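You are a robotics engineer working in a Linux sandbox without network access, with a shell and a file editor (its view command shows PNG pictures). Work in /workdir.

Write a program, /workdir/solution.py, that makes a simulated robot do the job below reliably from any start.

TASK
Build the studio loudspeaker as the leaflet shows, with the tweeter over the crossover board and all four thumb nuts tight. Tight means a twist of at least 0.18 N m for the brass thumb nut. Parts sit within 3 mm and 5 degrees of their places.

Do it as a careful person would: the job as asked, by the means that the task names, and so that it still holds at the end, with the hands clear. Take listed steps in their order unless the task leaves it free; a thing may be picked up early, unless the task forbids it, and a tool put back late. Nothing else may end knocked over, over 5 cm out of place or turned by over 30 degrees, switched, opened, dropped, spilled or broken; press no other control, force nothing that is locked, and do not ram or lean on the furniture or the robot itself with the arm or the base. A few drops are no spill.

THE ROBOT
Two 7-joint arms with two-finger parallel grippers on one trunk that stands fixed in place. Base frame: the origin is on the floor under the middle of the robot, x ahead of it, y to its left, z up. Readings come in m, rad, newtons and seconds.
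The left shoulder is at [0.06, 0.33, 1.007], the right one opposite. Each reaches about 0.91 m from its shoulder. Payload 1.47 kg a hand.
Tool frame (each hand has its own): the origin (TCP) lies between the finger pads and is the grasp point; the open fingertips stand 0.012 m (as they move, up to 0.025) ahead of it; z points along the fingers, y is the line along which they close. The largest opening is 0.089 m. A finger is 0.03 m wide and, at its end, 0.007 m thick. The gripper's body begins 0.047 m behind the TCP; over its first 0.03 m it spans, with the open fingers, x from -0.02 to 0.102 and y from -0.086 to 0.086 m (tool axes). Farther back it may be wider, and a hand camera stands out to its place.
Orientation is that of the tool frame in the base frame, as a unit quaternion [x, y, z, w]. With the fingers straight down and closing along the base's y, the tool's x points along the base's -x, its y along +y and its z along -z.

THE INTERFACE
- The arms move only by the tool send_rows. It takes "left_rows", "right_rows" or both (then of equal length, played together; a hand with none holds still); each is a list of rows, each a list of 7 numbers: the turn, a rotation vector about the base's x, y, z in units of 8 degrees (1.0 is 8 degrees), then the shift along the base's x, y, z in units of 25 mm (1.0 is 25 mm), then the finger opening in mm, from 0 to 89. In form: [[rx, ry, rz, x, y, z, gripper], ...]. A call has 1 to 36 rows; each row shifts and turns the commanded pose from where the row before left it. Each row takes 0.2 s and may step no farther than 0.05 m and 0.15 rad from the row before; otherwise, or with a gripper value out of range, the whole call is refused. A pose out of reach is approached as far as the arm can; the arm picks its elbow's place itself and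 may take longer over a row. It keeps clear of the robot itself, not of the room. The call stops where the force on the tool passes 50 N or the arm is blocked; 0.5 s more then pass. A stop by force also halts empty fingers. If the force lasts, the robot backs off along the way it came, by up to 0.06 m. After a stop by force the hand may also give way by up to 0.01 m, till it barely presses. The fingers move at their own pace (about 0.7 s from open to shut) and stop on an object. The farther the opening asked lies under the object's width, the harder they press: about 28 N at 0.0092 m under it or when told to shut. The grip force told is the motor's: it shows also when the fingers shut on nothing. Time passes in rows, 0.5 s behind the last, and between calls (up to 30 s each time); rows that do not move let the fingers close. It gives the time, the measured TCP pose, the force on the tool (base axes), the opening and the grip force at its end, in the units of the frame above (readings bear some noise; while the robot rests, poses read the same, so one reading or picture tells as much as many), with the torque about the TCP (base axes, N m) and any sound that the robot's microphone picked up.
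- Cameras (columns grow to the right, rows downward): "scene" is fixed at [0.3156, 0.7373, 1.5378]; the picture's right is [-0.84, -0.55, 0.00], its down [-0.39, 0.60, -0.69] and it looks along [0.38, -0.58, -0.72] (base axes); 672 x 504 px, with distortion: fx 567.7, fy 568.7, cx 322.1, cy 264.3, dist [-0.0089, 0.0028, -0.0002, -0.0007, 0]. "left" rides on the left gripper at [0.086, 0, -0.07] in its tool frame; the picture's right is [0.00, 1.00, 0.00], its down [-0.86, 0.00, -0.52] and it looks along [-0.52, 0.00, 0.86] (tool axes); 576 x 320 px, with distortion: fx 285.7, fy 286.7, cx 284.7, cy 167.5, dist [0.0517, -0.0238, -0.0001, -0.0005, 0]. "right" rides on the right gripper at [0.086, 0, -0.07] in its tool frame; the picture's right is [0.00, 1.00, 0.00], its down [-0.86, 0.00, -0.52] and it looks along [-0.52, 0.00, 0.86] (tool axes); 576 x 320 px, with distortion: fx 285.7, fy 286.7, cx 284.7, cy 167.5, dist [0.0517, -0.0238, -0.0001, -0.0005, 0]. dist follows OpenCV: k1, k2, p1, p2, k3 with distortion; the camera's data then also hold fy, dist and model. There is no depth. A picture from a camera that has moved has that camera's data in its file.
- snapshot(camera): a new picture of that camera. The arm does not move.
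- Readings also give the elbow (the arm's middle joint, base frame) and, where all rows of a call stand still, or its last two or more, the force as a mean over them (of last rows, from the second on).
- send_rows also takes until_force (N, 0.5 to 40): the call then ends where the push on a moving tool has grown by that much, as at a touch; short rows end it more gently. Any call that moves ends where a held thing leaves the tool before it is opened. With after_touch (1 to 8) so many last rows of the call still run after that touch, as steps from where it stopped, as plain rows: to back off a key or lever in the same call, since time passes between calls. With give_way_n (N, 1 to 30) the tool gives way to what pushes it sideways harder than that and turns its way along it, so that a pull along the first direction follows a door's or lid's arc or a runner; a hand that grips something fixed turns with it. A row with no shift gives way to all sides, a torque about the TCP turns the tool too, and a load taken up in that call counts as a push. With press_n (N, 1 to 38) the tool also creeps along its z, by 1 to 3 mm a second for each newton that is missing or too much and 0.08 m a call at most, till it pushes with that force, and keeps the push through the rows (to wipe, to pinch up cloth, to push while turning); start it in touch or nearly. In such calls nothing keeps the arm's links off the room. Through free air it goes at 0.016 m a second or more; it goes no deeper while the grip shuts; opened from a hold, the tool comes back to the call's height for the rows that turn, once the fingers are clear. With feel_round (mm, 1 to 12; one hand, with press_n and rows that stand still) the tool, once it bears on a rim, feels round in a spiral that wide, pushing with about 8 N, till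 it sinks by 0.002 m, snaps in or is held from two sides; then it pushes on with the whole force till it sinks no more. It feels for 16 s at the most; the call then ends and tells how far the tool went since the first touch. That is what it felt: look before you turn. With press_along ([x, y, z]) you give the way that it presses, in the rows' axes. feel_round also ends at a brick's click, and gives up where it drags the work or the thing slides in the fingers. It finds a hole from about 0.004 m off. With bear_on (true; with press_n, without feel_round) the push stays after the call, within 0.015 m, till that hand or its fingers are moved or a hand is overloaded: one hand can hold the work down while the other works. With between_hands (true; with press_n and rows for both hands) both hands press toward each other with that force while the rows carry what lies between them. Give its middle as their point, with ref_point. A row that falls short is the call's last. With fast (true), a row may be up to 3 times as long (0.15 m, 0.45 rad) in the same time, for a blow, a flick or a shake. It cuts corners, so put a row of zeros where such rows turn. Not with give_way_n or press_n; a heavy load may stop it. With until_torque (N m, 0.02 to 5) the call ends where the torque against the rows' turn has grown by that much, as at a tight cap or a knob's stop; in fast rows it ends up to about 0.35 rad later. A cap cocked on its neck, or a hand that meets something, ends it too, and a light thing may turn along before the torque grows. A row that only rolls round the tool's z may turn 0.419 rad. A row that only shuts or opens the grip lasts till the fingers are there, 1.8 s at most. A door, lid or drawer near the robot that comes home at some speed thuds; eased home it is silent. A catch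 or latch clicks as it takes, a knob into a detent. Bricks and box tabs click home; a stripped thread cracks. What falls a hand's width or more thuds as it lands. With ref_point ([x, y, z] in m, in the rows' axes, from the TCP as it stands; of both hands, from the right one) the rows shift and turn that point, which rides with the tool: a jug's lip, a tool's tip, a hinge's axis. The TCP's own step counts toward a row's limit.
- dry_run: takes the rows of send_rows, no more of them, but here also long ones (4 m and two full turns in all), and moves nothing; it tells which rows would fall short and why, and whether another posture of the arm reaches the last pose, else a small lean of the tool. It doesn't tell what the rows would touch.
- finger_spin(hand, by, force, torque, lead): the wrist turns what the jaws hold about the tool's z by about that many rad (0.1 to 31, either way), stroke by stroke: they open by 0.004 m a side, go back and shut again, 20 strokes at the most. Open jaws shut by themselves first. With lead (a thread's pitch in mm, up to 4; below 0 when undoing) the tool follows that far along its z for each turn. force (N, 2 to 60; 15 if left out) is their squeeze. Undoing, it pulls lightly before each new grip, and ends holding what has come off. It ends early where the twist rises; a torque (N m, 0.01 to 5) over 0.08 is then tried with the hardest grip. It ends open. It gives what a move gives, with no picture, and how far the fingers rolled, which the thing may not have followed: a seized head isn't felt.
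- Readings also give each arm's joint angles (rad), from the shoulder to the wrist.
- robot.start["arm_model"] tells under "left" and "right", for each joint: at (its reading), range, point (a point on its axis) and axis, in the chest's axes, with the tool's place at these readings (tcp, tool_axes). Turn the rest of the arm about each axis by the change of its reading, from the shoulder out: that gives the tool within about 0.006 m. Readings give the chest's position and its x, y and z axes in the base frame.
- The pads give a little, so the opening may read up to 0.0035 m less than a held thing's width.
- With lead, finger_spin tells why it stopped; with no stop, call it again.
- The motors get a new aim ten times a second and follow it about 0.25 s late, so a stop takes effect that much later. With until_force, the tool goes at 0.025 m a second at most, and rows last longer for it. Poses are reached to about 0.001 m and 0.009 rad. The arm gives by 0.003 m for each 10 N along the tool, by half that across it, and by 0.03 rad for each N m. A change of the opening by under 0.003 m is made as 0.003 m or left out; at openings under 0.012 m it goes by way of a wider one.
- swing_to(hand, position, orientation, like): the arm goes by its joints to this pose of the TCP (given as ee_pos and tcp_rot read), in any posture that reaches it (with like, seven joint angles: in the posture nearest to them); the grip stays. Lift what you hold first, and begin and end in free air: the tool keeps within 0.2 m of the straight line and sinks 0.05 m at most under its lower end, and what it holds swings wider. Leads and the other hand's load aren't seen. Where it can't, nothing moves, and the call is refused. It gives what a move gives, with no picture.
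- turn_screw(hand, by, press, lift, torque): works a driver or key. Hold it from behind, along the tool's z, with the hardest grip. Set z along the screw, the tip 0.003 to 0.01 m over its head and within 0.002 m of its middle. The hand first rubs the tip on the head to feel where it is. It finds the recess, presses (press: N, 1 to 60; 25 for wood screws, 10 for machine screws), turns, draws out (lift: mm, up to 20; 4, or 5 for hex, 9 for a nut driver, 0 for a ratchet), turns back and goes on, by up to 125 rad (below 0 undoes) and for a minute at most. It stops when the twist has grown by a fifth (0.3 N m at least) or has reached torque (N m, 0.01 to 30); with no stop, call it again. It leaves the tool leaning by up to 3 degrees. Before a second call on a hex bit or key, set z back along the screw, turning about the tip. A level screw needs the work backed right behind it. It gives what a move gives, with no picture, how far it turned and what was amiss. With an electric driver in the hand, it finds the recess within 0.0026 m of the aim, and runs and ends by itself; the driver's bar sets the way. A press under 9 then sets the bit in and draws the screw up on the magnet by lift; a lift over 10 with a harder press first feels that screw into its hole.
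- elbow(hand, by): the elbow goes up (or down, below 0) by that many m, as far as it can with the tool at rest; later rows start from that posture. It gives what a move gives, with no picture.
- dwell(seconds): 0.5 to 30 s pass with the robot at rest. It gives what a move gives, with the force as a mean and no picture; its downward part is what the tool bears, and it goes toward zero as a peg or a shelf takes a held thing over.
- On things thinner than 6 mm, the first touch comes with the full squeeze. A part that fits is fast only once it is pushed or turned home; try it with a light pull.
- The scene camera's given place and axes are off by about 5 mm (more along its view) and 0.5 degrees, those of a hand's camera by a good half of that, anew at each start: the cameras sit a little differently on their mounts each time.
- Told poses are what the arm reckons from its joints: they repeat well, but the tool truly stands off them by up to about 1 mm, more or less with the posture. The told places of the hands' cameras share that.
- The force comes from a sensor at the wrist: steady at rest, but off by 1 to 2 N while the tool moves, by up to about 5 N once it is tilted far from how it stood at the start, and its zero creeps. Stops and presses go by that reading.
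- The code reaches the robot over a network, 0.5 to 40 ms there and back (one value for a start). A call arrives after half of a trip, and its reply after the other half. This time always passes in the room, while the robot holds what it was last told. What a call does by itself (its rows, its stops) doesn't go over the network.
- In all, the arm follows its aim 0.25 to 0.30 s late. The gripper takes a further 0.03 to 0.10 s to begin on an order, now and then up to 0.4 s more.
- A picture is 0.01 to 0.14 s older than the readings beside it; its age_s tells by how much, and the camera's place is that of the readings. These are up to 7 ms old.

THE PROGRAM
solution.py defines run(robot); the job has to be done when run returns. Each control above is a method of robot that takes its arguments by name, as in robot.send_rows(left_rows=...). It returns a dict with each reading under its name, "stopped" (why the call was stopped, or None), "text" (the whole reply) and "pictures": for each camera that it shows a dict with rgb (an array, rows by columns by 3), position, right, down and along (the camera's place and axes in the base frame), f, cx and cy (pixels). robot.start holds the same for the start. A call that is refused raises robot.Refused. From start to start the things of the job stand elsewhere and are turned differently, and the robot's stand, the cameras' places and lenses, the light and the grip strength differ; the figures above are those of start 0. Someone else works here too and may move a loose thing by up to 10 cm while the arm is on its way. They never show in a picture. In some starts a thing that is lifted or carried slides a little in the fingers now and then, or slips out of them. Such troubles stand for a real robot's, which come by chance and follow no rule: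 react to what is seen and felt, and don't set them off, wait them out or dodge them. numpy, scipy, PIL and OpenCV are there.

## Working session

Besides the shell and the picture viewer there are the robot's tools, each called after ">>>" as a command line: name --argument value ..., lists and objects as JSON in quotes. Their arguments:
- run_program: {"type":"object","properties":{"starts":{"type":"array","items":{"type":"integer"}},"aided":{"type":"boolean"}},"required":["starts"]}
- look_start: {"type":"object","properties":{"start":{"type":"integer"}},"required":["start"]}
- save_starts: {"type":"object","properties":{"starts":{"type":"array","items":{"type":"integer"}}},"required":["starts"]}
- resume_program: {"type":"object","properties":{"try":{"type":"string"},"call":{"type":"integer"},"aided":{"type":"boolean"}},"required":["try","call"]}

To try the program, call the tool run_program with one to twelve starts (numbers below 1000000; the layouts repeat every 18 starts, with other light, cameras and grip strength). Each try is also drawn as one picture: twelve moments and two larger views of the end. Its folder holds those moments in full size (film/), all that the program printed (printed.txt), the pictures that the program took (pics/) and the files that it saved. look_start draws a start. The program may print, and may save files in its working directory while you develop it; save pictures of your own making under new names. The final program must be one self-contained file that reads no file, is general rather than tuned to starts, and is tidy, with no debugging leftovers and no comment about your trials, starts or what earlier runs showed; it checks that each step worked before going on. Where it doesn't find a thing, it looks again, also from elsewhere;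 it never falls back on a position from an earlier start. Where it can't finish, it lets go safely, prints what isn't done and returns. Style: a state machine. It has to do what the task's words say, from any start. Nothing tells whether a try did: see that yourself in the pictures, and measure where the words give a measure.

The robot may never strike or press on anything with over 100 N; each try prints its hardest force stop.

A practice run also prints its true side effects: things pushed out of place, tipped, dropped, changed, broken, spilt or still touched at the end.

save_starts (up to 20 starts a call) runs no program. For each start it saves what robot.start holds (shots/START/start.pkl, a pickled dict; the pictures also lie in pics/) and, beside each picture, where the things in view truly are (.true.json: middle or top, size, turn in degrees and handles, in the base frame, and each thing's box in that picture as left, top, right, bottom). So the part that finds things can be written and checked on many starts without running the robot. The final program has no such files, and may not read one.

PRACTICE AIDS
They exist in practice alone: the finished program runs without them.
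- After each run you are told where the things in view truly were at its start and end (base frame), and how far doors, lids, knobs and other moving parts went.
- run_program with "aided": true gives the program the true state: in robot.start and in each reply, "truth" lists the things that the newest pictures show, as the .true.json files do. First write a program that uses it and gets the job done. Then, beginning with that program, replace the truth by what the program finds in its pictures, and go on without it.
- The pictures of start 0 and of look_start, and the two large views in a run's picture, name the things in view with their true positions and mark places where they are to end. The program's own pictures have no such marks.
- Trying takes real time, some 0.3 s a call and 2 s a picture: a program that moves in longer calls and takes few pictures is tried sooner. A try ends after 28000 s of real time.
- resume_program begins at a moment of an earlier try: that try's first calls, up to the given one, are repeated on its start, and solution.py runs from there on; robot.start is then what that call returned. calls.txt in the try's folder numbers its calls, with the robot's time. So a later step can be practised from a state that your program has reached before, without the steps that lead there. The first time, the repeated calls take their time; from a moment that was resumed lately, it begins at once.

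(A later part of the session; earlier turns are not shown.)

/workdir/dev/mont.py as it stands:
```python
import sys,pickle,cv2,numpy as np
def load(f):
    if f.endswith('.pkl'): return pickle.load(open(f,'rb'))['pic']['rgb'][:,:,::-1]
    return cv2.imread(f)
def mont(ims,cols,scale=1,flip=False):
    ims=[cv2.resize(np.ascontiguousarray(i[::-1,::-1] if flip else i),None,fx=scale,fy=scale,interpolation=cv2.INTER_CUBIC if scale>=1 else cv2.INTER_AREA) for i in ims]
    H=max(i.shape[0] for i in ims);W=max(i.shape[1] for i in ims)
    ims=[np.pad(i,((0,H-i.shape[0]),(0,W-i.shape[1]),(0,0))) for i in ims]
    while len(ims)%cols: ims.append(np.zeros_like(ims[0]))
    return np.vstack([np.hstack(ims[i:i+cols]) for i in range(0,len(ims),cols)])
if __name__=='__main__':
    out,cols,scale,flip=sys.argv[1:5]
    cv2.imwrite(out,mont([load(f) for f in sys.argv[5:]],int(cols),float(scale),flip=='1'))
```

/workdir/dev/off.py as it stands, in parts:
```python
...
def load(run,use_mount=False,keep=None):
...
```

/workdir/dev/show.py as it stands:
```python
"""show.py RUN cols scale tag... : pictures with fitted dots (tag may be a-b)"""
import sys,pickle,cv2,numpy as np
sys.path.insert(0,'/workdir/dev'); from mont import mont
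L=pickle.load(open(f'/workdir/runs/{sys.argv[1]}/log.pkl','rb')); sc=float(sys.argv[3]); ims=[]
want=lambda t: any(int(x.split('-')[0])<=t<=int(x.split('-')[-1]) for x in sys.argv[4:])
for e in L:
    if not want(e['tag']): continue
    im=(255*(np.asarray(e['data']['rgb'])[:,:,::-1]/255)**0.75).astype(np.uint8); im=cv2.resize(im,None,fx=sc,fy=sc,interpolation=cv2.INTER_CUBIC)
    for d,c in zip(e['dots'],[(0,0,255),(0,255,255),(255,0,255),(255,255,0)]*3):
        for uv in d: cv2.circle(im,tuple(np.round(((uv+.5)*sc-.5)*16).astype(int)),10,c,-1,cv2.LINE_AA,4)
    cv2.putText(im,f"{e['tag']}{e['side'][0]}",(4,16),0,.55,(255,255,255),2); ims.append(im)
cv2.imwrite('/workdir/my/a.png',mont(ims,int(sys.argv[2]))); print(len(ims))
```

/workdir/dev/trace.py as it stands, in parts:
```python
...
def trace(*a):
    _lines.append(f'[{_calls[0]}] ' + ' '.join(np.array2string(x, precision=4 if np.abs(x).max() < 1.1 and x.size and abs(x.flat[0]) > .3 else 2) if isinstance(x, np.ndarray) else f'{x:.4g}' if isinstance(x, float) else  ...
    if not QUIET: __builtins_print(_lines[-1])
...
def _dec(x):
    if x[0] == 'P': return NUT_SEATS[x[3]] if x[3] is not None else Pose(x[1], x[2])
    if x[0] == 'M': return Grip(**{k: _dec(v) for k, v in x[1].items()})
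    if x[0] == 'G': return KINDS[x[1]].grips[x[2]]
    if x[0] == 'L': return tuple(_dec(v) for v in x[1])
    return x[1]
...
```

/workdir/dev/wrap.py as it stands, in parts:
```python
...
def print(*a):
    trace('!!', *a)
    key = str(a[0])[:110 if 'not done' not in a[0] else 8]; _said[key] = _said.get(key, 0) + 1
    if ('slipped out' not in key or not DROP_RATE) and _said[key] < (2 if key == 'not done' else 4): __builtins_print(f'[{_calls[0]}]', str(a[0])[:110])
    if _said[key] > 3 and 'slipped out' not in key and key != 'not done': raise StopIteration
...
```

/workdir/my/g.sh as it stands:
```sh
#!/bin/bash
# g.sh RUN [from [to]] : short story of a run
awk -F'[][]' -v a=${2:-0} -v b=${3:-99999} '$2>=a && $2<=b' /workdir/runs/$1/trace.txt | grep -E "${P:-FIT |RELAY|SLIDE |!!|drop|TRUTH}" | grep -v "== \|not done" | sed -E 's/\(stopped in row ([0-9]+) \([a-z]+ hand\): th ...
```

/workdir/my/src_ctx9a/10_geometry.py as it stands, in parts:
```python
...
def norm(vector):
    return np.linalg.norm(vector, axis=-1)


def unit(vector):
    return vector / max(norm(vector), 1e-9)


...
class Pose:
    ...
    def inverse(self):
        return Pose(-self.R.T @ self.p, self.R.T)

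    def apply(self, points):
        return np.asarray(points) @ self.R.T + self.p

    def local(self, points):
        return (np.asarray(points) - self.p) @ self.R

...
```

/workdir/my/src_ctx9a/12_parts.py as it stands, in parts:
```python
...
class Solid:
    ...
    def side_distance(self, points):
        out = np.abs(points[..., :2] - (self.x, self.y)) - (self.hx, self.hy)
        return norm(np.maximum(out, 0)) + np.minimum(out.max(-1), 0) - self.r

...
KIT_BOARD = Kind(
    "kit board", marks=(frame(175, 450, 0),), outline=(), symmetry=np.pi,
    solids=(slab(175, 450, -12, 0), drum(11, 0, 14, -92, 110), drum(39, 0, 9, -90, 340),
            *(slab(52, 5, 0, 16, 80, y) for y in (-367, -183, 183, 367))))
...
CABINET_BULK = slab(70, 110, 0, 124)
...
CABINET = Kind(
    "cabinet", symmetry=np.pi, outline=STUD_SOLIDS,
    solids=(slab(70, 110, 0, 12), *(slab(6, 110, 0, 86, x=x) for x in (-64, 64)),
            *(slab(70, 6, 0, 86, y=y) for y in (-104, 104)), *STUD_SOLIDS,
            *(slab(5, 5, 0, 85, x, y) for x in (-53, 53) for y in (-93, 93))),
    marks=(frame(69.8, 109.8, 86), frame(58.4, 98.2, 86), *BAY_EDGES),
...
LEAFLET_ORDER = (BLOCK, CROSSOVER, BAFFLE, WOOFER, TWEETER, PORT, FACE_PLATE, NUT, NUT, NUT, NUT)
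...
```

```bash
cd /workdir; P="." W=170 my/g.sh 040_start86 296 400 | cut -c1-170
```

```text
[297] grip 0.0331 25.8 [0.3 0.8 0.9] [-0.09 0.55 -0.6 ] [ 0.798 0.693 -0.049]
[298] carry 28 68 68 68 68 111 111 142
[301] load 0.94 124 [-0.16 -0.3 -0.02] [ 0.12 -0.08 -0. ]
[301] load 0.96 123 [-0.2 -0.23 -0. ] [ 0.4778 -0.1142 -0.0008]
[301] work 0.8 188 [-5.28 0.58 -0.07] 0.04
[301] align [ -5.36 0.85 -37.62] [-0.09 -0.05 -0.25]
[307] load 0.92 124 [0.02 0.07 0.02] [ 0. -0. -0.]
[307] load 0.94 123 [-0.17 0.16 0.3 ] [ 0.2 -0.17 -0. ]
[307] work 0.7 315 [-0.1 0.08 -0.12] -0.03
[307] align [-0.02 0.41 0.18] [-0.09 -0.05 0.17]
[308] short by 41.62 [0.5 0.5 1.2] [ 0.22 -0.51]
[309] ~ send_rows None | 
[309] felt; short by 39.92 [-1. -2.6 9.7] [1.92 1.29]
[309] carry 124
[310] missed None [-1.6 1.5 -5.99] [0. 0. 1.05]
[313] load 0.52 122 [-0.4263 0.1112 -0.0205] [0.05 0.06 0. ]
[313] load 0.93 119 [-0.22 0.34 -1.45] [ 0.02 -3.56 -0.01]
[313] SLID
[313] work 0.74 195 [-1.97 -0.14 -0.25] -0.17
[313] align [ -3.66 -0.43 -40.11] [ 0.85 -3.72 -0.11]
[321] load 0.93 119 [ 0.02 -0.06 0.02] [0. 0. 0.]
[321] load 0.94 119 [-0.13 -0.09 0.26] [-0.01 0.07 -0. ]
[321] work 0.67 333 [-0.08 0.06 -0.12] 0.02
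[321] align [-0.02 0.26 0.4 ] [-0.18 -0.27 -0.1 ]
[322] short by 42.2 [0.6 0.6 0.9] [ 0.6225 -0.0617]
[323] ~ send_rows None | 
[323] felt; short by 41.4 [0.3 2.5 8.1] [3.72 0.24]
[323] carry 124
[324] missed None [-1. -2.7 -5.67] [-0.6423 0.3775 0.4374]
[327] load 0.89 119 [-0.3963 0.0192 -0.1022] [ 0.01 -0.37 -0. ]
[327] load 0.97 117 [ 0.01 -0.02 -0.43] [-0.01 -1.15 -0.01]
[327] work 0.74 190 [-3.85 -0.22 0.23] 0.09
[327] align [ -3.31 0.09 -38.15] [ 0.06 -0.15 0.33]
[332] load 0.73 119 [ 0.04 -0.04 0.04] [ 0. -0. 0.]
[332] load 0.91 117 [ 0.5034 -0.1234 0.0281] [-0.02 -0.81 -0. ]
[332] work 0.54 315 [-0.6795 0.2774 -0.5436] -0.35
[332] align [-0.04 -0.06 0.39] [ 0.05 -0.04 0.33]
[333] short by 41.51 [0.7 0.8 1. ] [ 0.14 -0.04]
[334] ~ send_rows None | 
[334] felt; short by 41.11 [0.6 2.7 7.9] [3.64 0.36]
[334] !! fit: the bass port tube does not go into its place
[334] carry 114 111 111 111 111 111 111 75
[335] missed None [-0.9 -1.6 -6.62] [-0.3866 0.1806 0.4432]
[338] load 0.76 118 [-0.23 -0. -0.11] [ 0.04 -0.26 0. ]
[338] load 0.86 117 [ 0.5413 0.04 -0.748 ] [ 0.13 -1.05 0. ]
[340] set down 0.0037 [0.7 1. 0.6]
[345] look again 0.75 0.75 146 [ 0.63 1.19 -0.11] 0
[345] FIT bass port tube (0.518,0.106,t0) right g0 h60/0>h30/0 ease 12.8 to (0.571,-0.114,t0)
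[347] look again 0.7 0.7 144 [-0.21 -0.29 -0.42] 0
[350] look again 0.75 0.68 305 [-0.05 0.09 0.55] 0
[353] grip 0.0338 26.9 [0.7 0.7 0.4] [-0.16 0.07 -0.12] [0.749 0.696 0.016]
[354] carry 75 111 111 111 111 111 111 142
[357] load 0.92 125 [ 0.06 -0.07 0.09] [-0.04 -0.09 0. ]
[357] load 0.93 125 [-0.26 -0.07 0.45] [-0.11 -0.26 0. ]
[357] work 0.68 170 [-1.69 0.31 -0.22] -0.11
[357] align [ -2.43 1.17 -38.41] [-0.15 0.14 -0.04]
[361] load 0.87 125 [-0.03 0.02 -0.02] [-0. -0. 0.]
[361] load 0.88 125 [-0.16 0.04 0.05] [-0.13 -0.25 0. ]
[361] work 0.63 307 [-0.21 -0.07 -0.1 ] -0.09
[361] align [-0.11 -0.22 -0.03] [-0.15 0.14 -0.13]
[362] short by 42.03 [0.9 0.6 0.5] [0.8145 0.4185]
[363] ~ send_rows None | 
[363] felt; short by 41.13 [0.5 0.3 7.1] [-0.29 3.62]
[363] carry 124
[364] missed None [-0.7 -0.2 -4.84] [-0.23 0.41 -0.95]
[367] load 0.98 125 [-0.6208 -0.0817 -0.1989] [ 0.1 -0.18 -0. ]
[367] load 0.98 125 [-0.09 -0.05 -0.76] [ 0.3035 -0.5092 -0.0004]
[367] work 0.65 187 [0.02 0.36 0.74] 0.24
[367] align [ 1.15 0.24 -37.69] [ 0.17 -0.34 0.35]
[370] load 0.91 125 [-0.01 0. -0.02] [ 0. -0. -0.]
[370] load 0.91 125 [ 0.48 0.0015 -0.5487] [ 0.08 -0.42 -0. ]
[370] work 0.62 312 [0.13 0.12 0.23] 0.01
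[370] align [0.3 0.06 0.82] [ 0.05 0.1 -0.11]
[371] short by 40.28 [0.8 0.8 0.5] [0.2 0.24]
[372] ~ send_rows None | 
[372] felt; short by 39.58 [-1.5 0.7 7.4] [1.3 3.94]
[372] carry 124
[373] missed None [-0.1 -1.3 -5.01] [-0.15 0.55 1.06]
[376] load 0.78 126 [-0.6981 -0.4475 -0.2475] [ 0.05 -0.25 -0. ]
[376] load 0.95 125 [ 0.4 -0.46 -1.37] [ 0.14 -0.94 -0. ]
[376] work 0.71 179 [-1.0506 -0.2408 -1.0516] -0.24
[376] align [ -0.84 0.59 -38.77] [-0.12 -0.09 -0.13]
[379] load 0.52 126 [-0.01 0.14 -0.02] [-0. -0. -0.]
[379] load 0.91 122 [ 1.02 0.53 -1.19] [ 0.01 -0.63 -0. ]
[379] SLID
[379] work 0.63 311 [ 0.14 -0.08 0.1 ] 0.07
[379] align [-0.9377 -0.1777 -0.5651] [ 0.1 -0.3 0.08]
[382] load 0.82 124 [ 0.05 -0.1 0.05] [-0. 0. -0.]
[382] load 0.9 124 [ 0.16 -0.22 0.19] [-0.11 0.04 -0. ]
[382] align [0.07 0.01 0.09] [-0.13 0.11 -0.06]
[383] short by 41.91 [0.8 0.8 0.5] [0.6338 0.388 ]
[384] ~ send_rows None | 
[384] felt; short by 41.61 [0.4 2.7 7.7] [ 3.33 -0.01]
[384] !! fit: the bass port tube does not go into its place
[384] carry 113 110 110 110 110 110 110 74
[385] missed None [-0.9 -1.7 -6.2] [-0.23 0.41 -0. ]
[388] load 0.79 121 [-0.4066 0.1415 -0.1188] [ 0.09 -0.31 0. ]
[388] load 0.9 122 [ 0.09 0.17 -0.55] [ 0.4051 -0.8673 0.0048]
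[390] set down 0.0038 [0.7 0.8 0.4]
[395] look again 0.74 0.74 150 [ 0.27 0.25 -0.11] 0
[395] FIT bass port tube (0.518,0.106,t0) right g0 h60/0>h30/0 ease 12.8 to (0.569,-0.113,t0)
[397] look again 0.72 0.72 146 [ 0.04 -0.23 -0.12] 0
[400] look again 0.73 0.68 305 [-0.09 -0.02 0.87] 0
```

```bash
cd /workdir; P="." W=170 my/g.sh 040_start86 185 297 | grep -v "load\|carry" | cut -c1-150; timeout 100 python3 dev/show.py 040_start86 3 1 283-307
```

```text
[185] align [ 0.39 -0.05 -15.4 ] [ 0.15 0.06 -0.08]
[188] align [-0.1 0.13 -0.78] [ 0.15 0.06 -0.08]
[189] short by -1.219 [-0.1 0.9 -1. ] [0.5952 0.0713]
[199] check 0.84 1337 [ 0.6523 0.0379 -0.2975] [-0.05 0.03 0.2 ]
[199] FIT woofer (0.565,0.309,t0) left g0 h-0/0>h-30/0 ease 11.6 to (0.614,-0.021,t0)
[201] look again 0.94 0.94 140 [-0.06 0.21 -0.12] 0
[204] look again 0.97 0.96 253 [-0.14 0.19 -0.82] 0
[208] grip 0.0217 26.2 [ 1.3 0.3 -0.1] [ 0.3298 0.0298 -0.6085] [ 0.393 0.34 -0.365]
[211] ~ send_rows stopped in row 8 (left hand): the held thing left the tool; the commanded pose is now the measured one | 
[211] !! fit: the held thing has slipped out
[223] drop woofer [0.5838 0.2166 0.7669] [217, 219, 221, 223] []
[223] found R 0.63 [0.5707 0.2677 0.7774] 62
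[223] neighbour bass port tube 0.68 402 [-1.81 0.35 -0.12]
[223] neighbour thumb nut 0.68 225 [-1.16 0.35 -0.38]
[223] FIT woofer (0.571,0.268,t62) right g0 h103/58>h29/4 ease 3.1 to (0.614,-0.021,t0)
[226] look again 0.76 0.76 154 [2.16 1.54 0.23] -0
[229] look again 0.67 0.65 231 [-0.15 0.04 0.22] 0
[234] grip 0.0213 25.6 [0.4 0.1 0.7] [ 0.28 -0.04 0.7 ] [0.36 1.08 0.414]
[238] SLID
[238] work 0.92 268 [1.39 2.18 0.32] 0.39
[238] align [ 0.64 1.03 -31.66] [ 3.02 -5.46 -0. ]
[245] work 0.94 583 [ 0.13 -0.11 0.11] -0.07
[245] align [-0.09 -0.08 0.65] [-0.15 -0.13 0.08]
[247] short by -2.953 [-0.5 0. -2.9] [-0.11 -0.12]
[257] work 0.76 870 [ 0.17 -0.5 0.06] 0.03
[257] check 0.88 358 [ 0.5634 0.6053 -0.8362] [-0.06 -0.15 0. ]
[257] FIT tweeter (0.600,-0.401,t0) right g0 h0/0>h15/0 ease 12.8 to (0.639,-0.114,t0)
[259] look again 0.92 0.92 77 [-0.7539 -0.2535 -0.0713] 0
[262] look again 0.73 0.62 158 [ 0.19 -0.03 -0.23] 0
[265] grip 0.0456 26.1 [0.1 0.3 2.9] [ 1.07 -0.43 1.44] [ 0.23 0.5 -0.4 ]
[268] work 0.96 264 [-0.11 0.4 0.18] -0.01
[268] align [ -1.84 -1.12 -38.61] [ 0.03 0.44 -0.11]
[277] SLID
[277] work 0.96 492 [ 0.2 -0.08 0.12] 0.02
[277] align [0.2 0.25 0.75] [-0.4232 0.0788 0.2687]
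[278] short by -0.2484 [-0.1 0.2 0.5] [ 0.1 -0.45]
[288] work 0.73 887 [-0.28 -0.59 0.07] -0.02
[288] check 0.72 203 [-0.07 -0.32 -0.41] [-1.17 0.14 0. ]
[288] FIT bass port tube (0.518,0.103,t0) right g0 h75/0>h15/0 ease 12.7 to (0.583,-0.114,t0)
[290] look again 0.68 0.68 145 [-0.92 1.55 -0.15] 0
[293] look again 0.71 0.6 305 [-0.3345 0.0543 0.5647] 0
[297] grip 0.0331 25.8 [0.3 0.8 0.9] [-0.09 0.55 -0.6 ] [ 0.798 0.693 -0.049]
7
```

View /workdir/my/a.png

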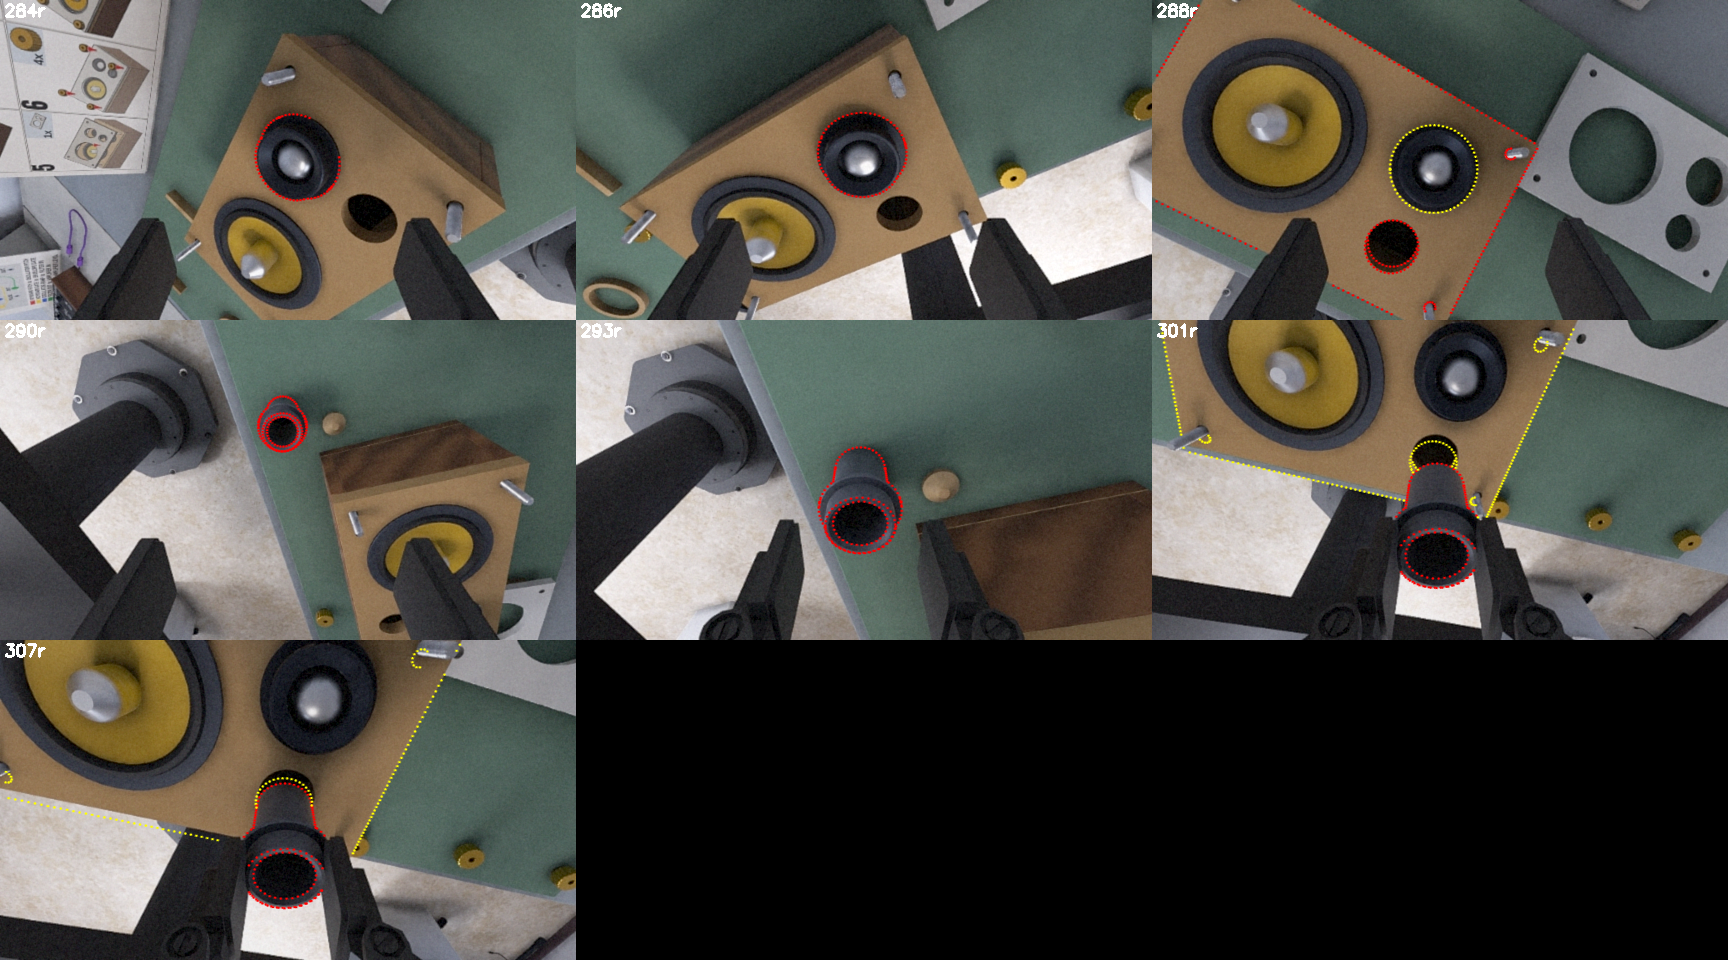

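```bash
cd /workdir; cat src/30_vision.py
```

```text
# -------------------------------------------------------------------- vision

BOARD_GREEN = np.log([0.70, 0.86])   # red and blue against green on the kit board
GAMMA = 2.2                          # edges are placed in linear light, where blur does not shift them
EDGE_STRENGTH = 0.035                # the weakest step in log colour, for each pixel, that counts as an edge


def soft(value, edge, width):
    return np.clip(0.5 + (value - edge) / (2 * width), 0, 1)


def unhidden(eye, points, bodies, grow=-0.3 * MM):
    """Which points can be seen from `eye` past these bodies."""
    clear = np.ones(len(points), bool)
    for pose, solids in bodies:
        ends = pose.local(eye), pose.local(points)
        for solid in solids:
            enter, leave = solid.crossing(*ends, grow)
            clear &= (enter >= leave) | (enter > 1) | (leave < 0)
    return clear


class Picture:
    """A picture of a hand's camera, with the hand's pose at that moment."""

    def __init__(self, data, hand):
        self.data, self.hand = data, hand
        self.tool, self.fingers = hand.pose, (hand.pose, hand_solids(hand.opening)[:12])
        axes = np.column_stack([data["right"], data["down"], data["along"]])
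        self.told = Pose(np.array(data["position"], float), Rotation.from_matrix(axes).as_matrix())
        rgb = np.asarray(data["rgb"], np.float32)
        self.size = np.array(rgb.shape[1::-1])
        self.tones = cv2.GaussianBlur((rgb + 0.35 * np.median(rgb) + 5) ** GAMMA, (0, 0), 0.6)
        self.smooth = np.log(cv2.GaussianBlur(rgb, (0, 0), 0.9) + 1.5)
        self.glare = soft(cv2.dilate(rgb[..., :2].min(-1), np.ones((2, 2))), 240, 8)
        self.colours = None
        self.load = []           # the body of what the hand holds, where it hides other things
        self.free = 1 - self.shade([self.fingers], 4)

    @property
    def camera(self):
        error = self.hand.mount_error
        return self.told @ Pose(error[:3], turn(error[3:]))

    def project(self, points):
        data, local = self.data, self.camera.local(points)
        depth = np.maximum(local[..., 2], 1e-3)
        x, y = np.clip(local[..., 0] / depth, -1.6, 1.6), np.clip(local[..., 1] / depth, -1.2, 1.2)
        k1, k2, p1, p2, k3 = data["dist"]
        r2 = x * x + y * y
        radial = 1 + r2 * (k1 + r2 * (k2 + r2 * k3))
        return np.stack([data["f"] * (x * radial + 2 * p1 * x * y + p2 * (r2 + 2 * x * x)) + data["cx"],
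                         data["fy"] * (y * radial + p1 * (r2 + 2 * y * y) + 2 * p2 * x * y) + data["cy"]], -1)

    def shade(self, bodies, grow):
        """The pixels that these bodies cover, grown by so many."""
        mask = np.zeros(self.size[::-1], np.float32)
        for pose, solids in bodies:
            for solid in solids:
                pixels = self.project(pose.apply(solid.rims()[:, :3]))
                cv2.fillConvexPoly(mask, cv2.convexHull(pixels.round().astype(np.int32)), 1)
        return cv2.dilate(mask, np.ones((2 * grow + 1, 2 * grow + 1)))

    def frames(self, points, border):
        pixels = self.project(points)
        return ((pixels > border) & (pixels < self.size - 1 - border)).all(-1)

    def shows(self, points, screens=()):
        """Which points lie in the picture, hidden neither by the fingers nor by the bodies in `screens`."""
        seen = self.frames(points, 4)
        seen[seen] = (unhidden(self.camera.p, points[seen], [*screens, *self.load])
                      & unhidden(self.camera.p, points[seen], [self.fingers], 1.2 * MM))
        return seen

    def colour(self, name):
        """How much each pixel belongs to a colour class, judged against the green of the kit board."""
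        if self.colours is None:
            light = self.smooth.mean(-1)
            red, blue = self.smooth[..., 0] - self.smooth[..., 1], self.smooth[..., 2] - self.smooth[..., 1]
            green = (red < -0.12) & (red > -0.7) & (blue < 0.06) & (red + blue < -0.22)
            if green.mean() > 0.03:
                self.hand.balance = (np.median(red[green]) - BOARD_GREEN[0], np.median(blue[green]) - BOARD_GREEN[1],
                                     np.percentile(light[green], 65))
            red, blue, light = (a - float(b) for a, b in zip((red, blue, light), self.hand.balance))
            warm, brass = soft(red, 0.04, 0.08), soft(-blue, 0.75, 0.12)
            steel = soft(blue, 0.0, 0.06) * soft(red, -0.4, 0.08) * soft(-red, -0.08, 0.06)
            self.colours = {
                "board": soft(-red, 0.24, 0.06) * soft(red, -0.65, 0.1) * soft(-blue, 0.03, 0.06),
                "circuit": soft(-red, 0.68, 0.12),
                "brass": brass * soft(red, -0.1, 0.1) * soft(-red, -0.45, 0.1),
                "wood": warm * soft(-blue, 0.18, 0.08) * (1 - brass),
                "white": soft(-np.hypot(red + 0.09, blue + 0.02), -0.14, 0.05) * soft(light, 0.33, 0.12),
                "steel": np.maximum(steel * soft(-light, -0.5, 0.1), soft(-light, 1.7, 0.2) * soft(blue, -0.2, 0.1)),
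                "grey": soft(-np.hypot(red + blue + 0.1, 0.5 * (red - blue - 0.02)), -0.11, 0.025),
                "pale": soft(light, -0.45, 0.1) * soft(blue, -0.3, 0.1),
                "tan": soft(-np.hypot(red - 0.18, blue + 0.45), -0.08, 0.03) * soft(light, -0.4, 0.2),
                "copper": soft(red, 0.5, 0.06)}
        return self.colours[name]

    def evidence(self, kind, lookalikes, board):
        """For each pixel 1 if it has a colour of this sort of thing, -1 if not, and 0 where that tells nothing."""
        share = np.max([self.colour(name) for name in kind.colours], 0)
        doubtful = np.maximum(self.shade(lookalikes, 1), self.colour("pale") * (1 - self.shade(board, 0)))
        return self.free * (2 * share - 1) * (1 - doubtful * (share > 0.2)) * (1 - self.glare * (share < 0.5))

    def edges(self, kind, pose, screens):
        """The edge samples of a thing that this picture should show, in the thing's frame."""
        eye = pose.local(self.camera.p)
        samples = [np.zeros((0, 6)), *kind.marks]
        outlined = kind.solids if kind.outline is None else kind.outline
        if outlined:
            outline = np.vstack([edge for solid in outlined for edge in (solid.rims(), solid.flanks(eye))])
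            for solid in outlined:
                enter, leave = solid.crossing(eye, outline[:, :3], -0.15 * MM)
                outline = outline[enter >= leave]
            samples.append(outline)
        samples = np.vstack(samples)
        samples = samples[unhidden(eye, samples[:, :3], [(UPRIGHT, kind.solids)])]
        if eye[2] > kind.height + 0.6 * norm(eye[:2]):
            sunk = np.vstack([np.zeros((0, 6)), *kind.sunk_marks])
            raised = [solid for solid in kind.solids if solid.side_distance(sunk).min(initial=1) > 0]
            samples = np.vstack([samples, sunk[unhidden(eye, sunk[:, :3], [(UPRIGHT, raised)])]])
        for wall in kind.walls:      # a wall that faces the camera shows its lower edge too
            sight = eye - wall[:, :3]
            facing = np.cross(sight, wall[:, 3:])[:, 2] / norm(sight[:, :2])
            samples = np.vstack([samples, wall, wall[facing > 0.35] * (1, 1, 0, 1, 1, 1)])
        return samples[self.shows(pose.apply(samples[:, :3]), screens)]

    def find_edges(self, points, tangents, span):
        """Looks across each expected edge for the real one: its pixel, its normal and whether there is one."""
        pixels = self.project(points)
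        along = self.project(points + 1e-4 * tangents) - pixels
        along /= norm(along)[:, None] + 1e-12
        across = along[:, ::-1] * (1, -1)
        offsets = np.arange(-span - 1, span + 1.01, 0.5)
        profile = 0
        for aside in (-1, 0, 1):
            at = ((pixels + aside * along)[:, None] + offsets[:, None] * across[:, None]).astype(np.float32)
            profile = profile + cv2.remap(self.tones, at[..., 0], at[..., 1], cv2.INTER_CUBIC,
                                          borderMode=cv2.BORDER_REPLICATE).clip(1)
        step, offsets = profile[:, 2:] - profile[:, :-2], offsets[1:-1]
        slope = norm(step / profile.mean(1, keepdims=True))
        contrast = norm(step / (GAMMA * profile[:, 1:-1]))[:, 1:-1]
        contrast *= (slope[:, 1:-1] >= slope[:, :-2]) & (slope[:, 1:-1] >= slope[:, 2:])
        rows, best = np.arange(len(pixels)), np.argmax(contrast * np.exp(-(offsets[1:-1] / span) ** 2), 1)
        before, top, after = (slope[rows, best + k] for k in range(3))
        offset = offsets[best + 1] + 0.25 * np.clip((before - after) / np.minimum(before - 2 * top + after, -1e-9), -1, 1)
        found = contrast[rows, best] > np.maximum(EDGE_STRENGTH, 0.2 * contrast.max(1))
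        return pixels + offset[:, None] * across, across, found


class Window:
    """A picture's evidence for a sort of thing round a point, laid on a plane that faces the camera."""
    HALF = 40

    def __init__(self, picture, evidence, kind, point, ground, screens):
        sight, size = point - picture.camera.p, norm(kind.rims - kind.centre).max()
        self.kind, self.ground, self.cell = kind, ground, size / 18 / norm(sight)
        self.eye = Pose(picture.camera.p, Rotation.align_vectors([sight], [UP])[0].as_matrix())
        steps = np.arange(-self.HALF, self.HALF + 1) * self.cell
        points = self.eye.apply(np.dstack(np.meshgrid(steps, steps, [1.0])) * (norm(sight) - size))
        self.evidence = cv2.remap(evidence, picture.project(points).astype(np.float32), None, cv2.INTER_LINEAR)
        self.evidence *= unhidden(self.eye.p, points.reshape(-1, 3), screens).reshape(points.shape[:2])

    def cells(self, points):
        local = self.eye.local(points)
        return (local[..., :2] / local[..., 2:] / self.cell + self.HALF).astype(np.float32)

    def stencil(self, pose):
        """Weights for the evidence: above zero within the thing's silhouette, below zero round it."""
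        def covered(points):
            visible = np.maximum(pose.apply(points), (-np.inf, -np.inf, self.ground))
            corners = (16 * cv2.convexHull(self.cells(visible))).round().astype(np.int32)
            return cv2.fillConvexPoly(np.zeros(self.evidence.shape, np.uint8), corners, 1, shift=4)

        inside = np.max([covered(hull) for hull in self.kind.hulls], 0)
        for hole in self.kind.walls[1:]:
            inside &= ~(covered(hole[:, :3]) & covered(hole[:, :3] * (1, 1, 0)))
        inside = cv2.GaussianBlur(inside.astype(np.float32), (0, 0), 0.7)
        near = cv2.dilate(inside, cv2.getStructuringElement(cv2.MORPH_ELLIPSE, (11, 11)))
        return 2 * inside - near


def likeness(windows, pose):
    """How well the thing's silhouette at this pose agrees with what is seen, 1 at best."""
    products = [window.stencil(pose) * np.stack([window.evidence, np.ones_like(window.evidence)]) for window in windows]
    seen, whole = np.abs(products).sum((0, 2, 3))
    return np.sum(products, (0, 2, 3))[0] / (0.85 * seen + 0.15 * whole + 1e-6)


FIXED = 1e-5
ON_A_SURFACE = np.array([0.02, 0.02, FIXED, FIXED, FIXED, 0.3])


@dataclass
class Fit:
    pose: Pose
    quality: float       # the share of the expected edges that were found in place
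    worst: float         # the same in the picture that agrees least
    count: int           # how many edge samples should have been in view


def fit_edges(kind, pose, pictures, freedom=ON_A_SURFACE, axes=np.eye(3), screens=(), spans=(7, 5, 3, 2, 2),
              calibrate=False):
    """Moves a thing's model onto its edges in the pictures.

    `freedom` tells how far it may be off, along and about `axes`. With `calibrate`, the error
    of the camera's mount is solved for as well.
    """
    hand = pictures[0].hand
    scale = np.r_[freedom, [0.003] * 3, [0.006] * 3] if calibrate else np.asarray(freedom, float)
    pivot = pose @ UPRIGHT.shifted(kind.middle)

    def moved(x):
        change = x * scale
        if calibrate:
            hand.mount_error = change[6:]
        return pivot.nudged(np.r_[axes @ change[:3], axes @ change[3:6]]) @ pivot.inverse() @ pose

    def misses(x):
        now = moved(x)
        return np.concatenate([((picture.project(now.apply(points)) - pixels) * across).sum(1)
                               for picture, points, pixels, across in matches])

    x = np.zeros(len(scale))
    if calibrate:
        x[6:] = hand.mount_error / scale[6:]
    for span in spans:
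        now, matches, counts = moved(x), [], []
        for picture in pictures:
            samples = picture.edges(kind, now, screens)
            if len(samples):
                counts.append(len(samples))
                pixels, across, found = picture.find_edges(now.apply(samples[:, :3]), samples[:, 3:] @ now.R.T, span)
                matches.append((picture, samples[found, :3], pixels[found], across[found]))
        if sum(len(match[1]) for match in matches) < 8:
            return Fit(pose, 0.0, 0.0, sum(counts))
        for _ in range(4):
            miss = misses(x)
            slopes = np.stack([(misses(x + 1e-4 * unit) - miss) / 1e-4 for unit in np.eye(len(x))], 1)
            weighted = slopes.T / (1 + (miss / (0.25 * span)) ** 2) / kind.blur ** 2
            x = x - np.linalg.solve(weighted @ slopes + np.eye(len(x)), weighted @ miss + x)
    now = moved(x)
    if not kind.symmetry:
        now = now @ Pose.flat(0, 0, 0, -turn_vector(pose.R.T @ now.R)[2])
    agreeing = np.split(np.abs(misses(x)) < 0.8, np.cumsum([len(match[1]) for match in matches])[:-1])
    hits, counts = np.array([part.sum() for part in agreeing]), np.array(counts)
    return Fit(now, hits.sum() / counts.sum(), (hits / counts)[counts >= min(20, counts.max())].min(), counts.sum())


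class Overhead:
    """Pictures laid onto level planes over a stretch of the bench, to find things by their colours."""
    CELL = 5 * MM

    def __init__(self, pictures, centre, reach):
        self.pictures = pictures
        self.grid = np.stack(np.meshgrid(*[np.arange(c - r, c + r, self.CELL) for c, r in zip(centre, reach)],
                                         indexing="ij"), -1)

    def views(self, colour, z):
        """For each picture: how much each cell has the colour, and how well the picture shows the cell."""
        points = np.dstack([self.grid, np.full(self.grid.shape[:2], z)])
        for picture in self.pictures:
            at, sight = picture.project(points).astype(np.float32), picture.camera.p - points
            share, free = (cv2.remap(image, at, None, cv2.INTER_LINEAR)
                           for image in (picture.colour(colour), picture.free))
            yield share, free * (sight[..., 2] / norm(sight)).astype(np.float32) ** 6

    def plane(self, colour, z):
        shares, weights = map(np.array, zip(*self.views(colour, z)))
        return (shares * weights).sum(0) / (weights.sum(0) + 1e-6), (weights.sum(0) > 1e-3).astype(np.float32)

    def disagreement(self, colour, z):
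        """How much the pictures differ about this colour if it lies at this height."""
        shares, weights = map(np.array, zip(*self.views(colour, z)))
        mean = (shares * weights).sum(0) / (weights.sum(0) + 1e-6)
        return (weights * (shares - mean) ** 2).sum() / ((weights * shares).sum() + 1e-6)

    def candidates(self, kind, floor):
        """The likeliest poses, with their scores, of a big flat thing that stands at the height `floor`."""
        half = int((kind.radius + 0.02) / self.CELL) + 2
        steps = np.arange(-half, half + 1) * self.CELL
        stencil = np.stack(np.meshgrid(steps, steps, [0.0], indexing="ij"), -1)[:, :, 0]
        maps = [self.plane(patch.colour, floor + patch.z) for patch in kind.patches]
        best, best_yaw = np.zeros(self.grid.shape[:2]), np.zeros(self.grid.shape[:2])
        for yaw in np.arange(0, kind.symmetry, 1.6 * self.CELL / kind.radius):
            local, score = stencil @ turn(yaw * UP), 1.0
            for patch, (share, seen) in zip(kind.patches, maps):
                mask = np.any([s.side_distance(local) < 0 for s in patch.inside], 0)
                for solid in patch.outside:
                    mask &= solid.side_distance(local) > 0
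                mask = mask.astype(np.float32) / mask.sum()
                agree = cv2.filter2D(share if patch.present else seen - share, -1, mask, borderType=cv2.BORDER_CONSTANT)
                shown = cv2.filter2D(seen, -1, mask, borderType=cv2.BORDER_CONSTANT)
                unseen = 0.3 if patch.present else 0.6
                score = score * np.clip((agree + 0.25 * unseen * (1 - shown)) / (0.25 + 0.75 * shown), 0, 1)
            best_yaw = np.where(score > best, yaw, best_yaw)
            best = np.maximum(best, score)
        found, best = [], best ** (2 / len(maps))
        while len(found) < 3 and best.max() > 0.45:
            at = np.unravel_index(np.argmax(best), best.shape)
            found.append((best[at], Pose.flat(*self.grid[at], floor, wrap(best_yaw[at]))))
            best[norm(self.grid - self.grid[at]) < 0.03] = 0
        return found
```

```bash
cd /workdir; sed -n 80,140p dev/off.py; timeout 100 python3 dev/show.py 040_start85 3 1 131-151
```

```text
                M.append((gi,p,A[idx],np.array(J),px[fo],ac[fo]))
        cur=np.array([params[k] for k in names])
        def res(x):
            d=x[:len(names)]; G=x[len(names):].reshape(-1,6)
            r=[((p.project(groups[gi][0].nudged(G[gi]*groups[gi][3]).apply(A+np.einsum('k,knj->nj',d,J)))-px)*ac).sum(1) for gi,p,A,J,px,ac in M]
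            return np.concatenate(r+[(cur+d-x0)/sig,G.ravel()])
        r=least_squares(res,np.zeros(len(names)+6*len(groups)),loss='soft_l1',f_scale=.3)
        params={**params,**dict(zip(names,cur+r.x[:len(names)]))}
        for g,d in zip(groups,r.x[len(names):].reshape(-1,6)): g[0]=g[0].nudged(d*g[3])
    sd=np.sqrt(np.diag(np.linalg.pinv(r.jac.T@r.jac)))*.5
    print({k:f'{params[k]:.2f}±{e:.2f}' for k,e in zip(names,sd)},'med res',np.median(np.abs(r.fun)).round(2))
    for g in groups: print('   ',g[0].p,round(g[0].yaw/DEG,2))
    return make(**params)
def topview(b,k=700):
    im=np.full((int(.62*k),int(1.2*k),3),255,np.uint8); y0=b.board.pose.p[1]
    uv=lambda p:np.stack([(y0+.6-p[...,1])*k,(1.0-p[...,0])*k],-1).astype(np.int32)
    for th in [b.board,*b.things()]:
        for s in th.kind.solids:
            for q in uv(th.pose.apply(s.rims()[:,:3])): cv2.circle(im,tuple(q),0,(0,140,0) if th is b.board else (0,0,200) if th.kind is NUT else (90,40,0),-1)
        if th is not b.board: cv2.putText(im,th.kind.name[:3],tuple(uv(th.pose.p)),0,.4,(0,0,0))
    for y in(.33,-.33): cv2.circle(im,tuple(uv(np.array([.06,y]))),int(.714*k),(200,120,200),1)
    return im
class _FR:
    Refused=RuntimeError
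    def __init__(s,n): s.start=pickle.load(open(f'/workdir/shots/{n%18}/start.pkl','rb'))
def jobat(run,call,state=''):
    import re
    S=pickle.load(open(f'/workdir/runs/{run}/states.pkl','rb')); key=[k for k in S if k[0]==call and k[1].startswith(state)][0]
    job=Assembly(_FR(int(re.search(r'start(\d+)',run).group(1)))); restore(job,S[key]); return job
7
```

View /workdir/my/a.png

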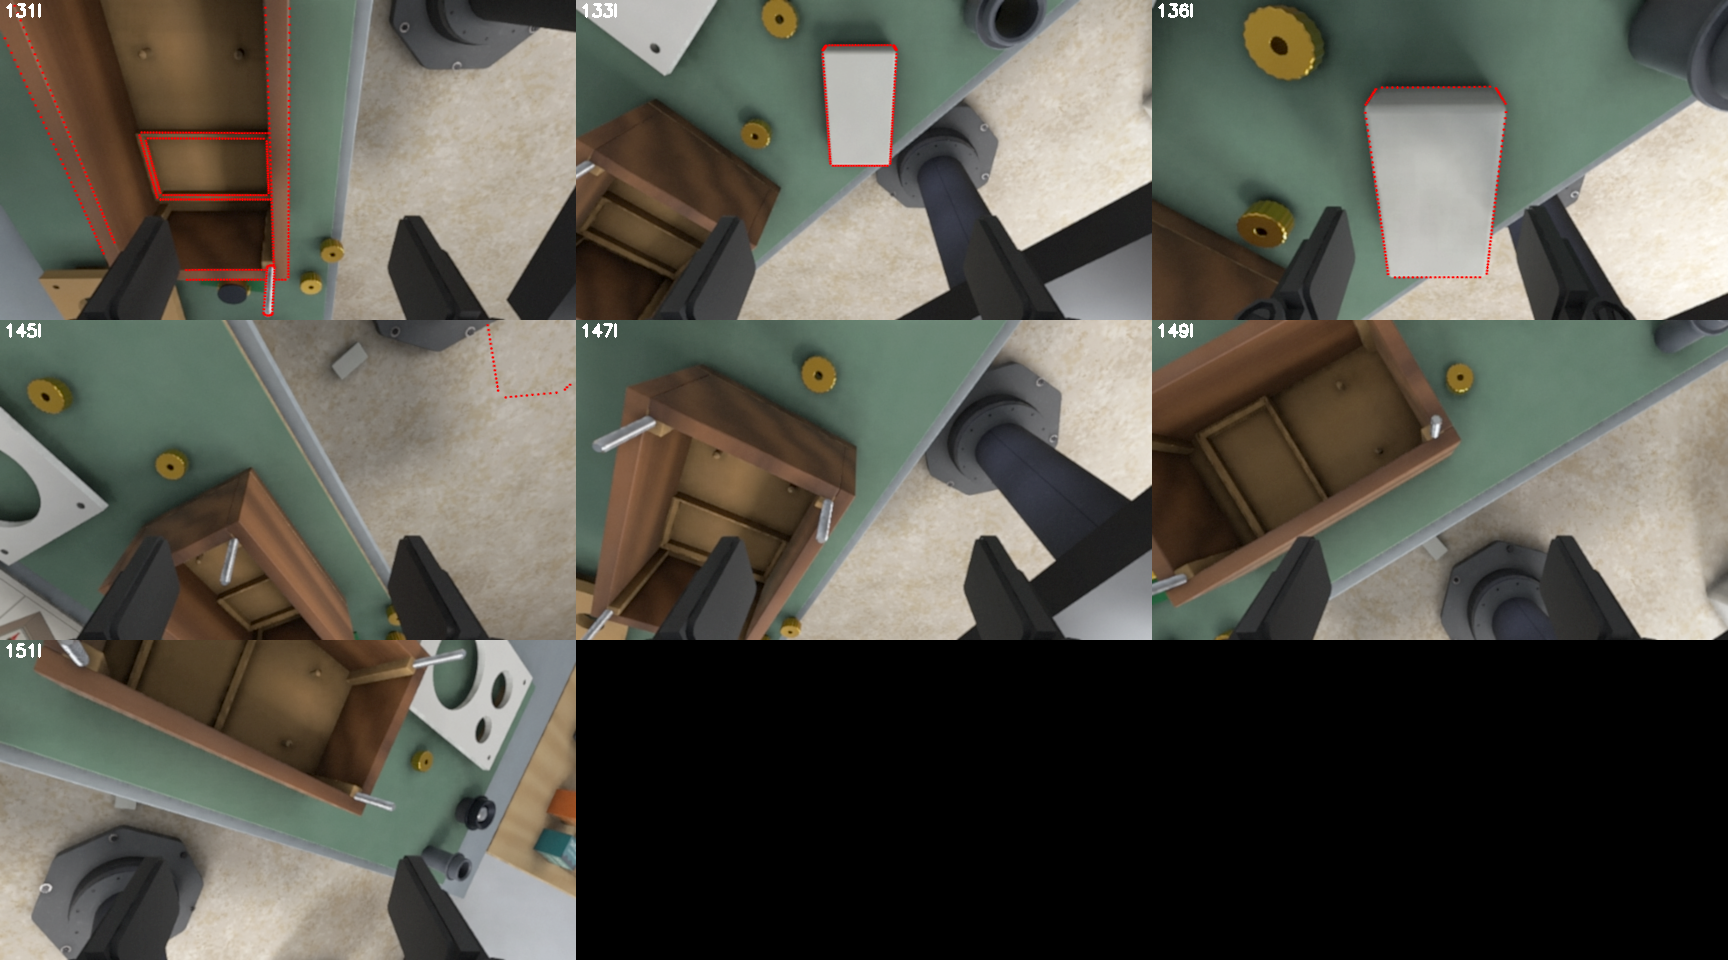

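```bash
cd /workdir; cat my/t39.py; ls runs | grep -c .; for r in runs/0[23]*; do n=$(grep -c "TEST" $r/trace.txt 2>/dev/null); [ "${n:-0}" -gt 0 ] && echo -n "$(basename $r):$n "; done
```

```text
"""outcome of each drop"""
import glob,re,sys
for f in sorted(glob.glob(f'runs/{sys.argv[1]}*/trace.txt')):
    L=open(f).read().splitlines(); out=[]
    for i,l in enumerate(L):
        if 'slipped out' in l and '!!' in l:
            d=next((x for x in L[i:i+14] if ' drop ' in x),None)
            if d:
                m=re.search(r'drop ([a-z ]+) .*\[\(\[(.*)\], (\d+)\)',d)
                out.append(f"{m.group(1).split()[-1 if 'nut' in m.group(1) else 0][:5]}{'' if m.group(3)=='0' else ':'+m.group(3)}" if m else '?')
    print(f.split('/')[1],len(out),' '.join(out))
106
024_start0:3 024_start11:12 024_start13:21 024_start4:15 024_start5:9 024_start9:12 028_start46:4 029_start39:3 029_start45:3 031_start57:4 031_start58:3 031_start59:6 031_start61:3 033_start63:9 033_start64:24 033_start65:18 033_start66:15 033_start67:10 033_start68:9 038_start69:23 038_start70:2 038_start71:10 038_start72:10 038_start73:34 038_start74:22 
```

```bash
cd /workdir; cat > my/t43.py <<'E'
"""dataset of drops: where released, where ended"""
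exec(open('/workdir/dev/off.py').read())
import re,gc
rows=[]
for f in sorted(glob.glob('/workdir/runs/0[234]*/trace.txt')):
    run=f.split('/')[-2]; L=open(f).read().splitlines()
    calls=[int(re.match(r'\[(\d+)\]',l).group(1)) for l in L if '!!' in l and 'slipped out' in l]
    if not calls or int(run[:3])<24: continue
    try: S=pickle.load(open(f'/workdir/runs/{run}/states.pkl','rb')); log=pickle.load(open(f'/workdir/runs/{run}/log.pkl','rb'))
    except Exception as e: continue
    T=[(e['tag'],e.get('truth')) for e in log]; del log; gc.collect()
    for c in calls:
        s=S.get((c,'RECOVER'))
        if not s or not s['move']: continue
        m=s['move']; r=s['hands'][m['hand']]['readings'][1]
        tool=Pose(np.array(r['ee_pos']),Rotation.from_quat(r['tcp_rot']).as_matrix()); kind=([KIT_BOARD,CABINET,*LEAFLET_ORDER])[m['thing']]
        pose=tool@_dec(m['grasp']).inverse(); cab=_dec(s['things'][1]['pose']); start=_dec(s['things'][m['thing']]['pose']); tgt=_dec(m['target'])
        before=[t for tag,t in T if tag<=c and t]; after=[t for tag,t in T if c<tag<c+16 and t]
        if not before or not after: continue
        B=[np.array(t['centre']) for t in before[-1] if kind.name in t['name']]
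        if len(B)>1: B.pop(int(np.argmin([norm((b-start.p)[:2]) if b[2]<.77+.0 or True else 0 for b in B]) if min(norm((b-start.p)[:2]) for b in B)<.02 else int(np.argmax([b[2] for b in B]))))
        else: B=[]
        A=[t for t in after[-1] if kind.name in t['name'] and all(norm(t['centre']-b)>.004 for b in B)]
        if not A: continue
        ctr=pose.apply(kind.centre); a=max(A,key=lambda t:(t['centre'][2]<.5,-norm((t['centre']-ctr)[:2])))
        test=any(l.startswith(f'[{c}]') and 'TEST' in l for l in L)
        rows.append(dict(run=run,call=c,kind=kind.name,at=ctr,h=pose.apply(kind.rims)[:,2].min()-.752,side=CABINET_BULK.side_distance(cab.local(ctr)),rel=ctr-cab.p,end=np.array(a['centre']),tilt=a['tilt'],test=test,n=len(A),r=kind.radius,way=unit((tgt.p-start.p)*(1,1,0))))
pickle.dump(rows,open('/workdir/my/drops.pkl','wb')); say(len(rows))
E
OMP_NUM_THREADS=1 timeout 550 python3 my/t43.py
```

```text
227
```

```bash
cd /workdir; cat > my/t44.py <<'E'
import pickle,numpy as np
R=pickle.load(open('/workdir/my/drops.pkl','rb')); np.set_printoptions(precision=3,suppress=True)
for r in R:
    r['d']=r['end']-r['at']; r['dist']=np.linalg.norm(r['d'][:2])
def stat(name,S):
    if not S: return
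    d=np.array([r['dist'] for r in S]); fl=sum(r['end'][2]<.6 for r in S); dx=np.array([r['d'][0] for r in S])
    print(f'{name:34s} n={len(S):3d} floor={fl} dist med {np.median(d)*1e3:.0f} p80 {np.percentile(d,80)*1e3:.0f} p95 {np.percentile(d,95)*1e3:.0f}  -dx p90 {np.percentile(-dx,90)*1e3:.0f} tilted {np.mean([r["tilt"]>8 for r in S]):.2f}')
for nut in (True,False):
    S=[r for r in R if ('nut' in r['kind'])==nut and 'baffle' not in r['kind'] and 'face' not in r['kind']]
    print('NUT' if nut else 'OTHERS')
    for lo,hi in ((-1,.025),(.025,.06),(.06,1)):
        stat(f' free h {lo}-{hi}',[r for r in S if r['side']>r['r']+.01 and lo<r['h']<=hi])
    stat(' straddle low',[r for r in S if abs(r['side'])<=r['r']+.01 and r['h']<.06])
    stat(' straddle high',[r for r in S if abs(r['side'])<=r['r']+.01 and r['h']>=.06])
    stat(' inside',[r for r in S if r['side']<-r['r']-.01])
print('far or floor:')
for r in R:
    if r['dist']>.075 or r['end'][2]<.6: print(r['run'],r['call'],r['kind'][:9],'at',r['at'][:2],f"h{r['h']*1e3:.0f} side{r['side']*1e3:.0f} rel",r['rel'][:2],'d',r['d'][:2],'FLOOR' if r['end'][2]<.6 else '','T' if r['test'] else 'nat',r['n'],r['way'][:2].round(1))
E
python3 my/t44.py
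```

```text
NUT
 free h -1-0.025                   n= 47 floor=0 dist med 4 p80 15 p95 21  -dx p90 5 tilted 0.28
 free h 0.025-0.06                 n= 12 floor=0 dist med 12 p80 26 p95 32  -dx p90 9 tilted 0.42
 free h 0.06-1                     n= 17 floor=0 dist med 12 p80 16 p95 22  -dx p90 9 tilted 0.18
 straddle low                      n=  4 floor=0 dist med 1 p80 2 p95 3  -dx p90 3 tilted 0.50
 straddle high                     n=  4 floor=0 dist med 16 p80 30 p95 40  -dx p90 6 tilted 0.50
 inside                            n=  1 floor=0 dist med 15 p80 15 p95 15  -dx p90 6 tilted 0.00
OTHERS
 free h -1-0.025                   n= 28 floor=0 dist med 2 p80 11 p95 16  -dx p90 2 tilted 0.36
 free h 0.025-0.06                 n= 28 floor=0 dist med 12 p80 16 p95 23  -dx p90 6 tilted 0.14
 free h 0.06-1                     n= 16 floor=0 dist med 11 p80 15 p95 45  -dx p90 16 tilted 0.12
 straddle low                      n=  8 floor=0 dist med 2 p80 11 p95 20  -dx p90 1 tilted 0.25
 straddle high                     n= 21 floor=1 dist med 14 p80 50 p95 73  -dx p90 39 tilted 0.76
far or floor:
029_start39 378 face plat at [ 0.638 -0.002] h129 side-69 rel [0.001 0.001] d [ 0.097 -0.253]  T 1 [-0.4  0.9]
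031_start58 198 crossover at [0.544 0.095] h134 side24 rel [-0.094  0.095] d [-0.212  0.061] FLOOR T 1 [ 0.3 -1. ]
038_start69 603 bass port at [ 0.528 -0.109] h109 side41 rel [-0.11  -0.108] d [-0.028 -0.076]  T 1 [-0.  1.]
```

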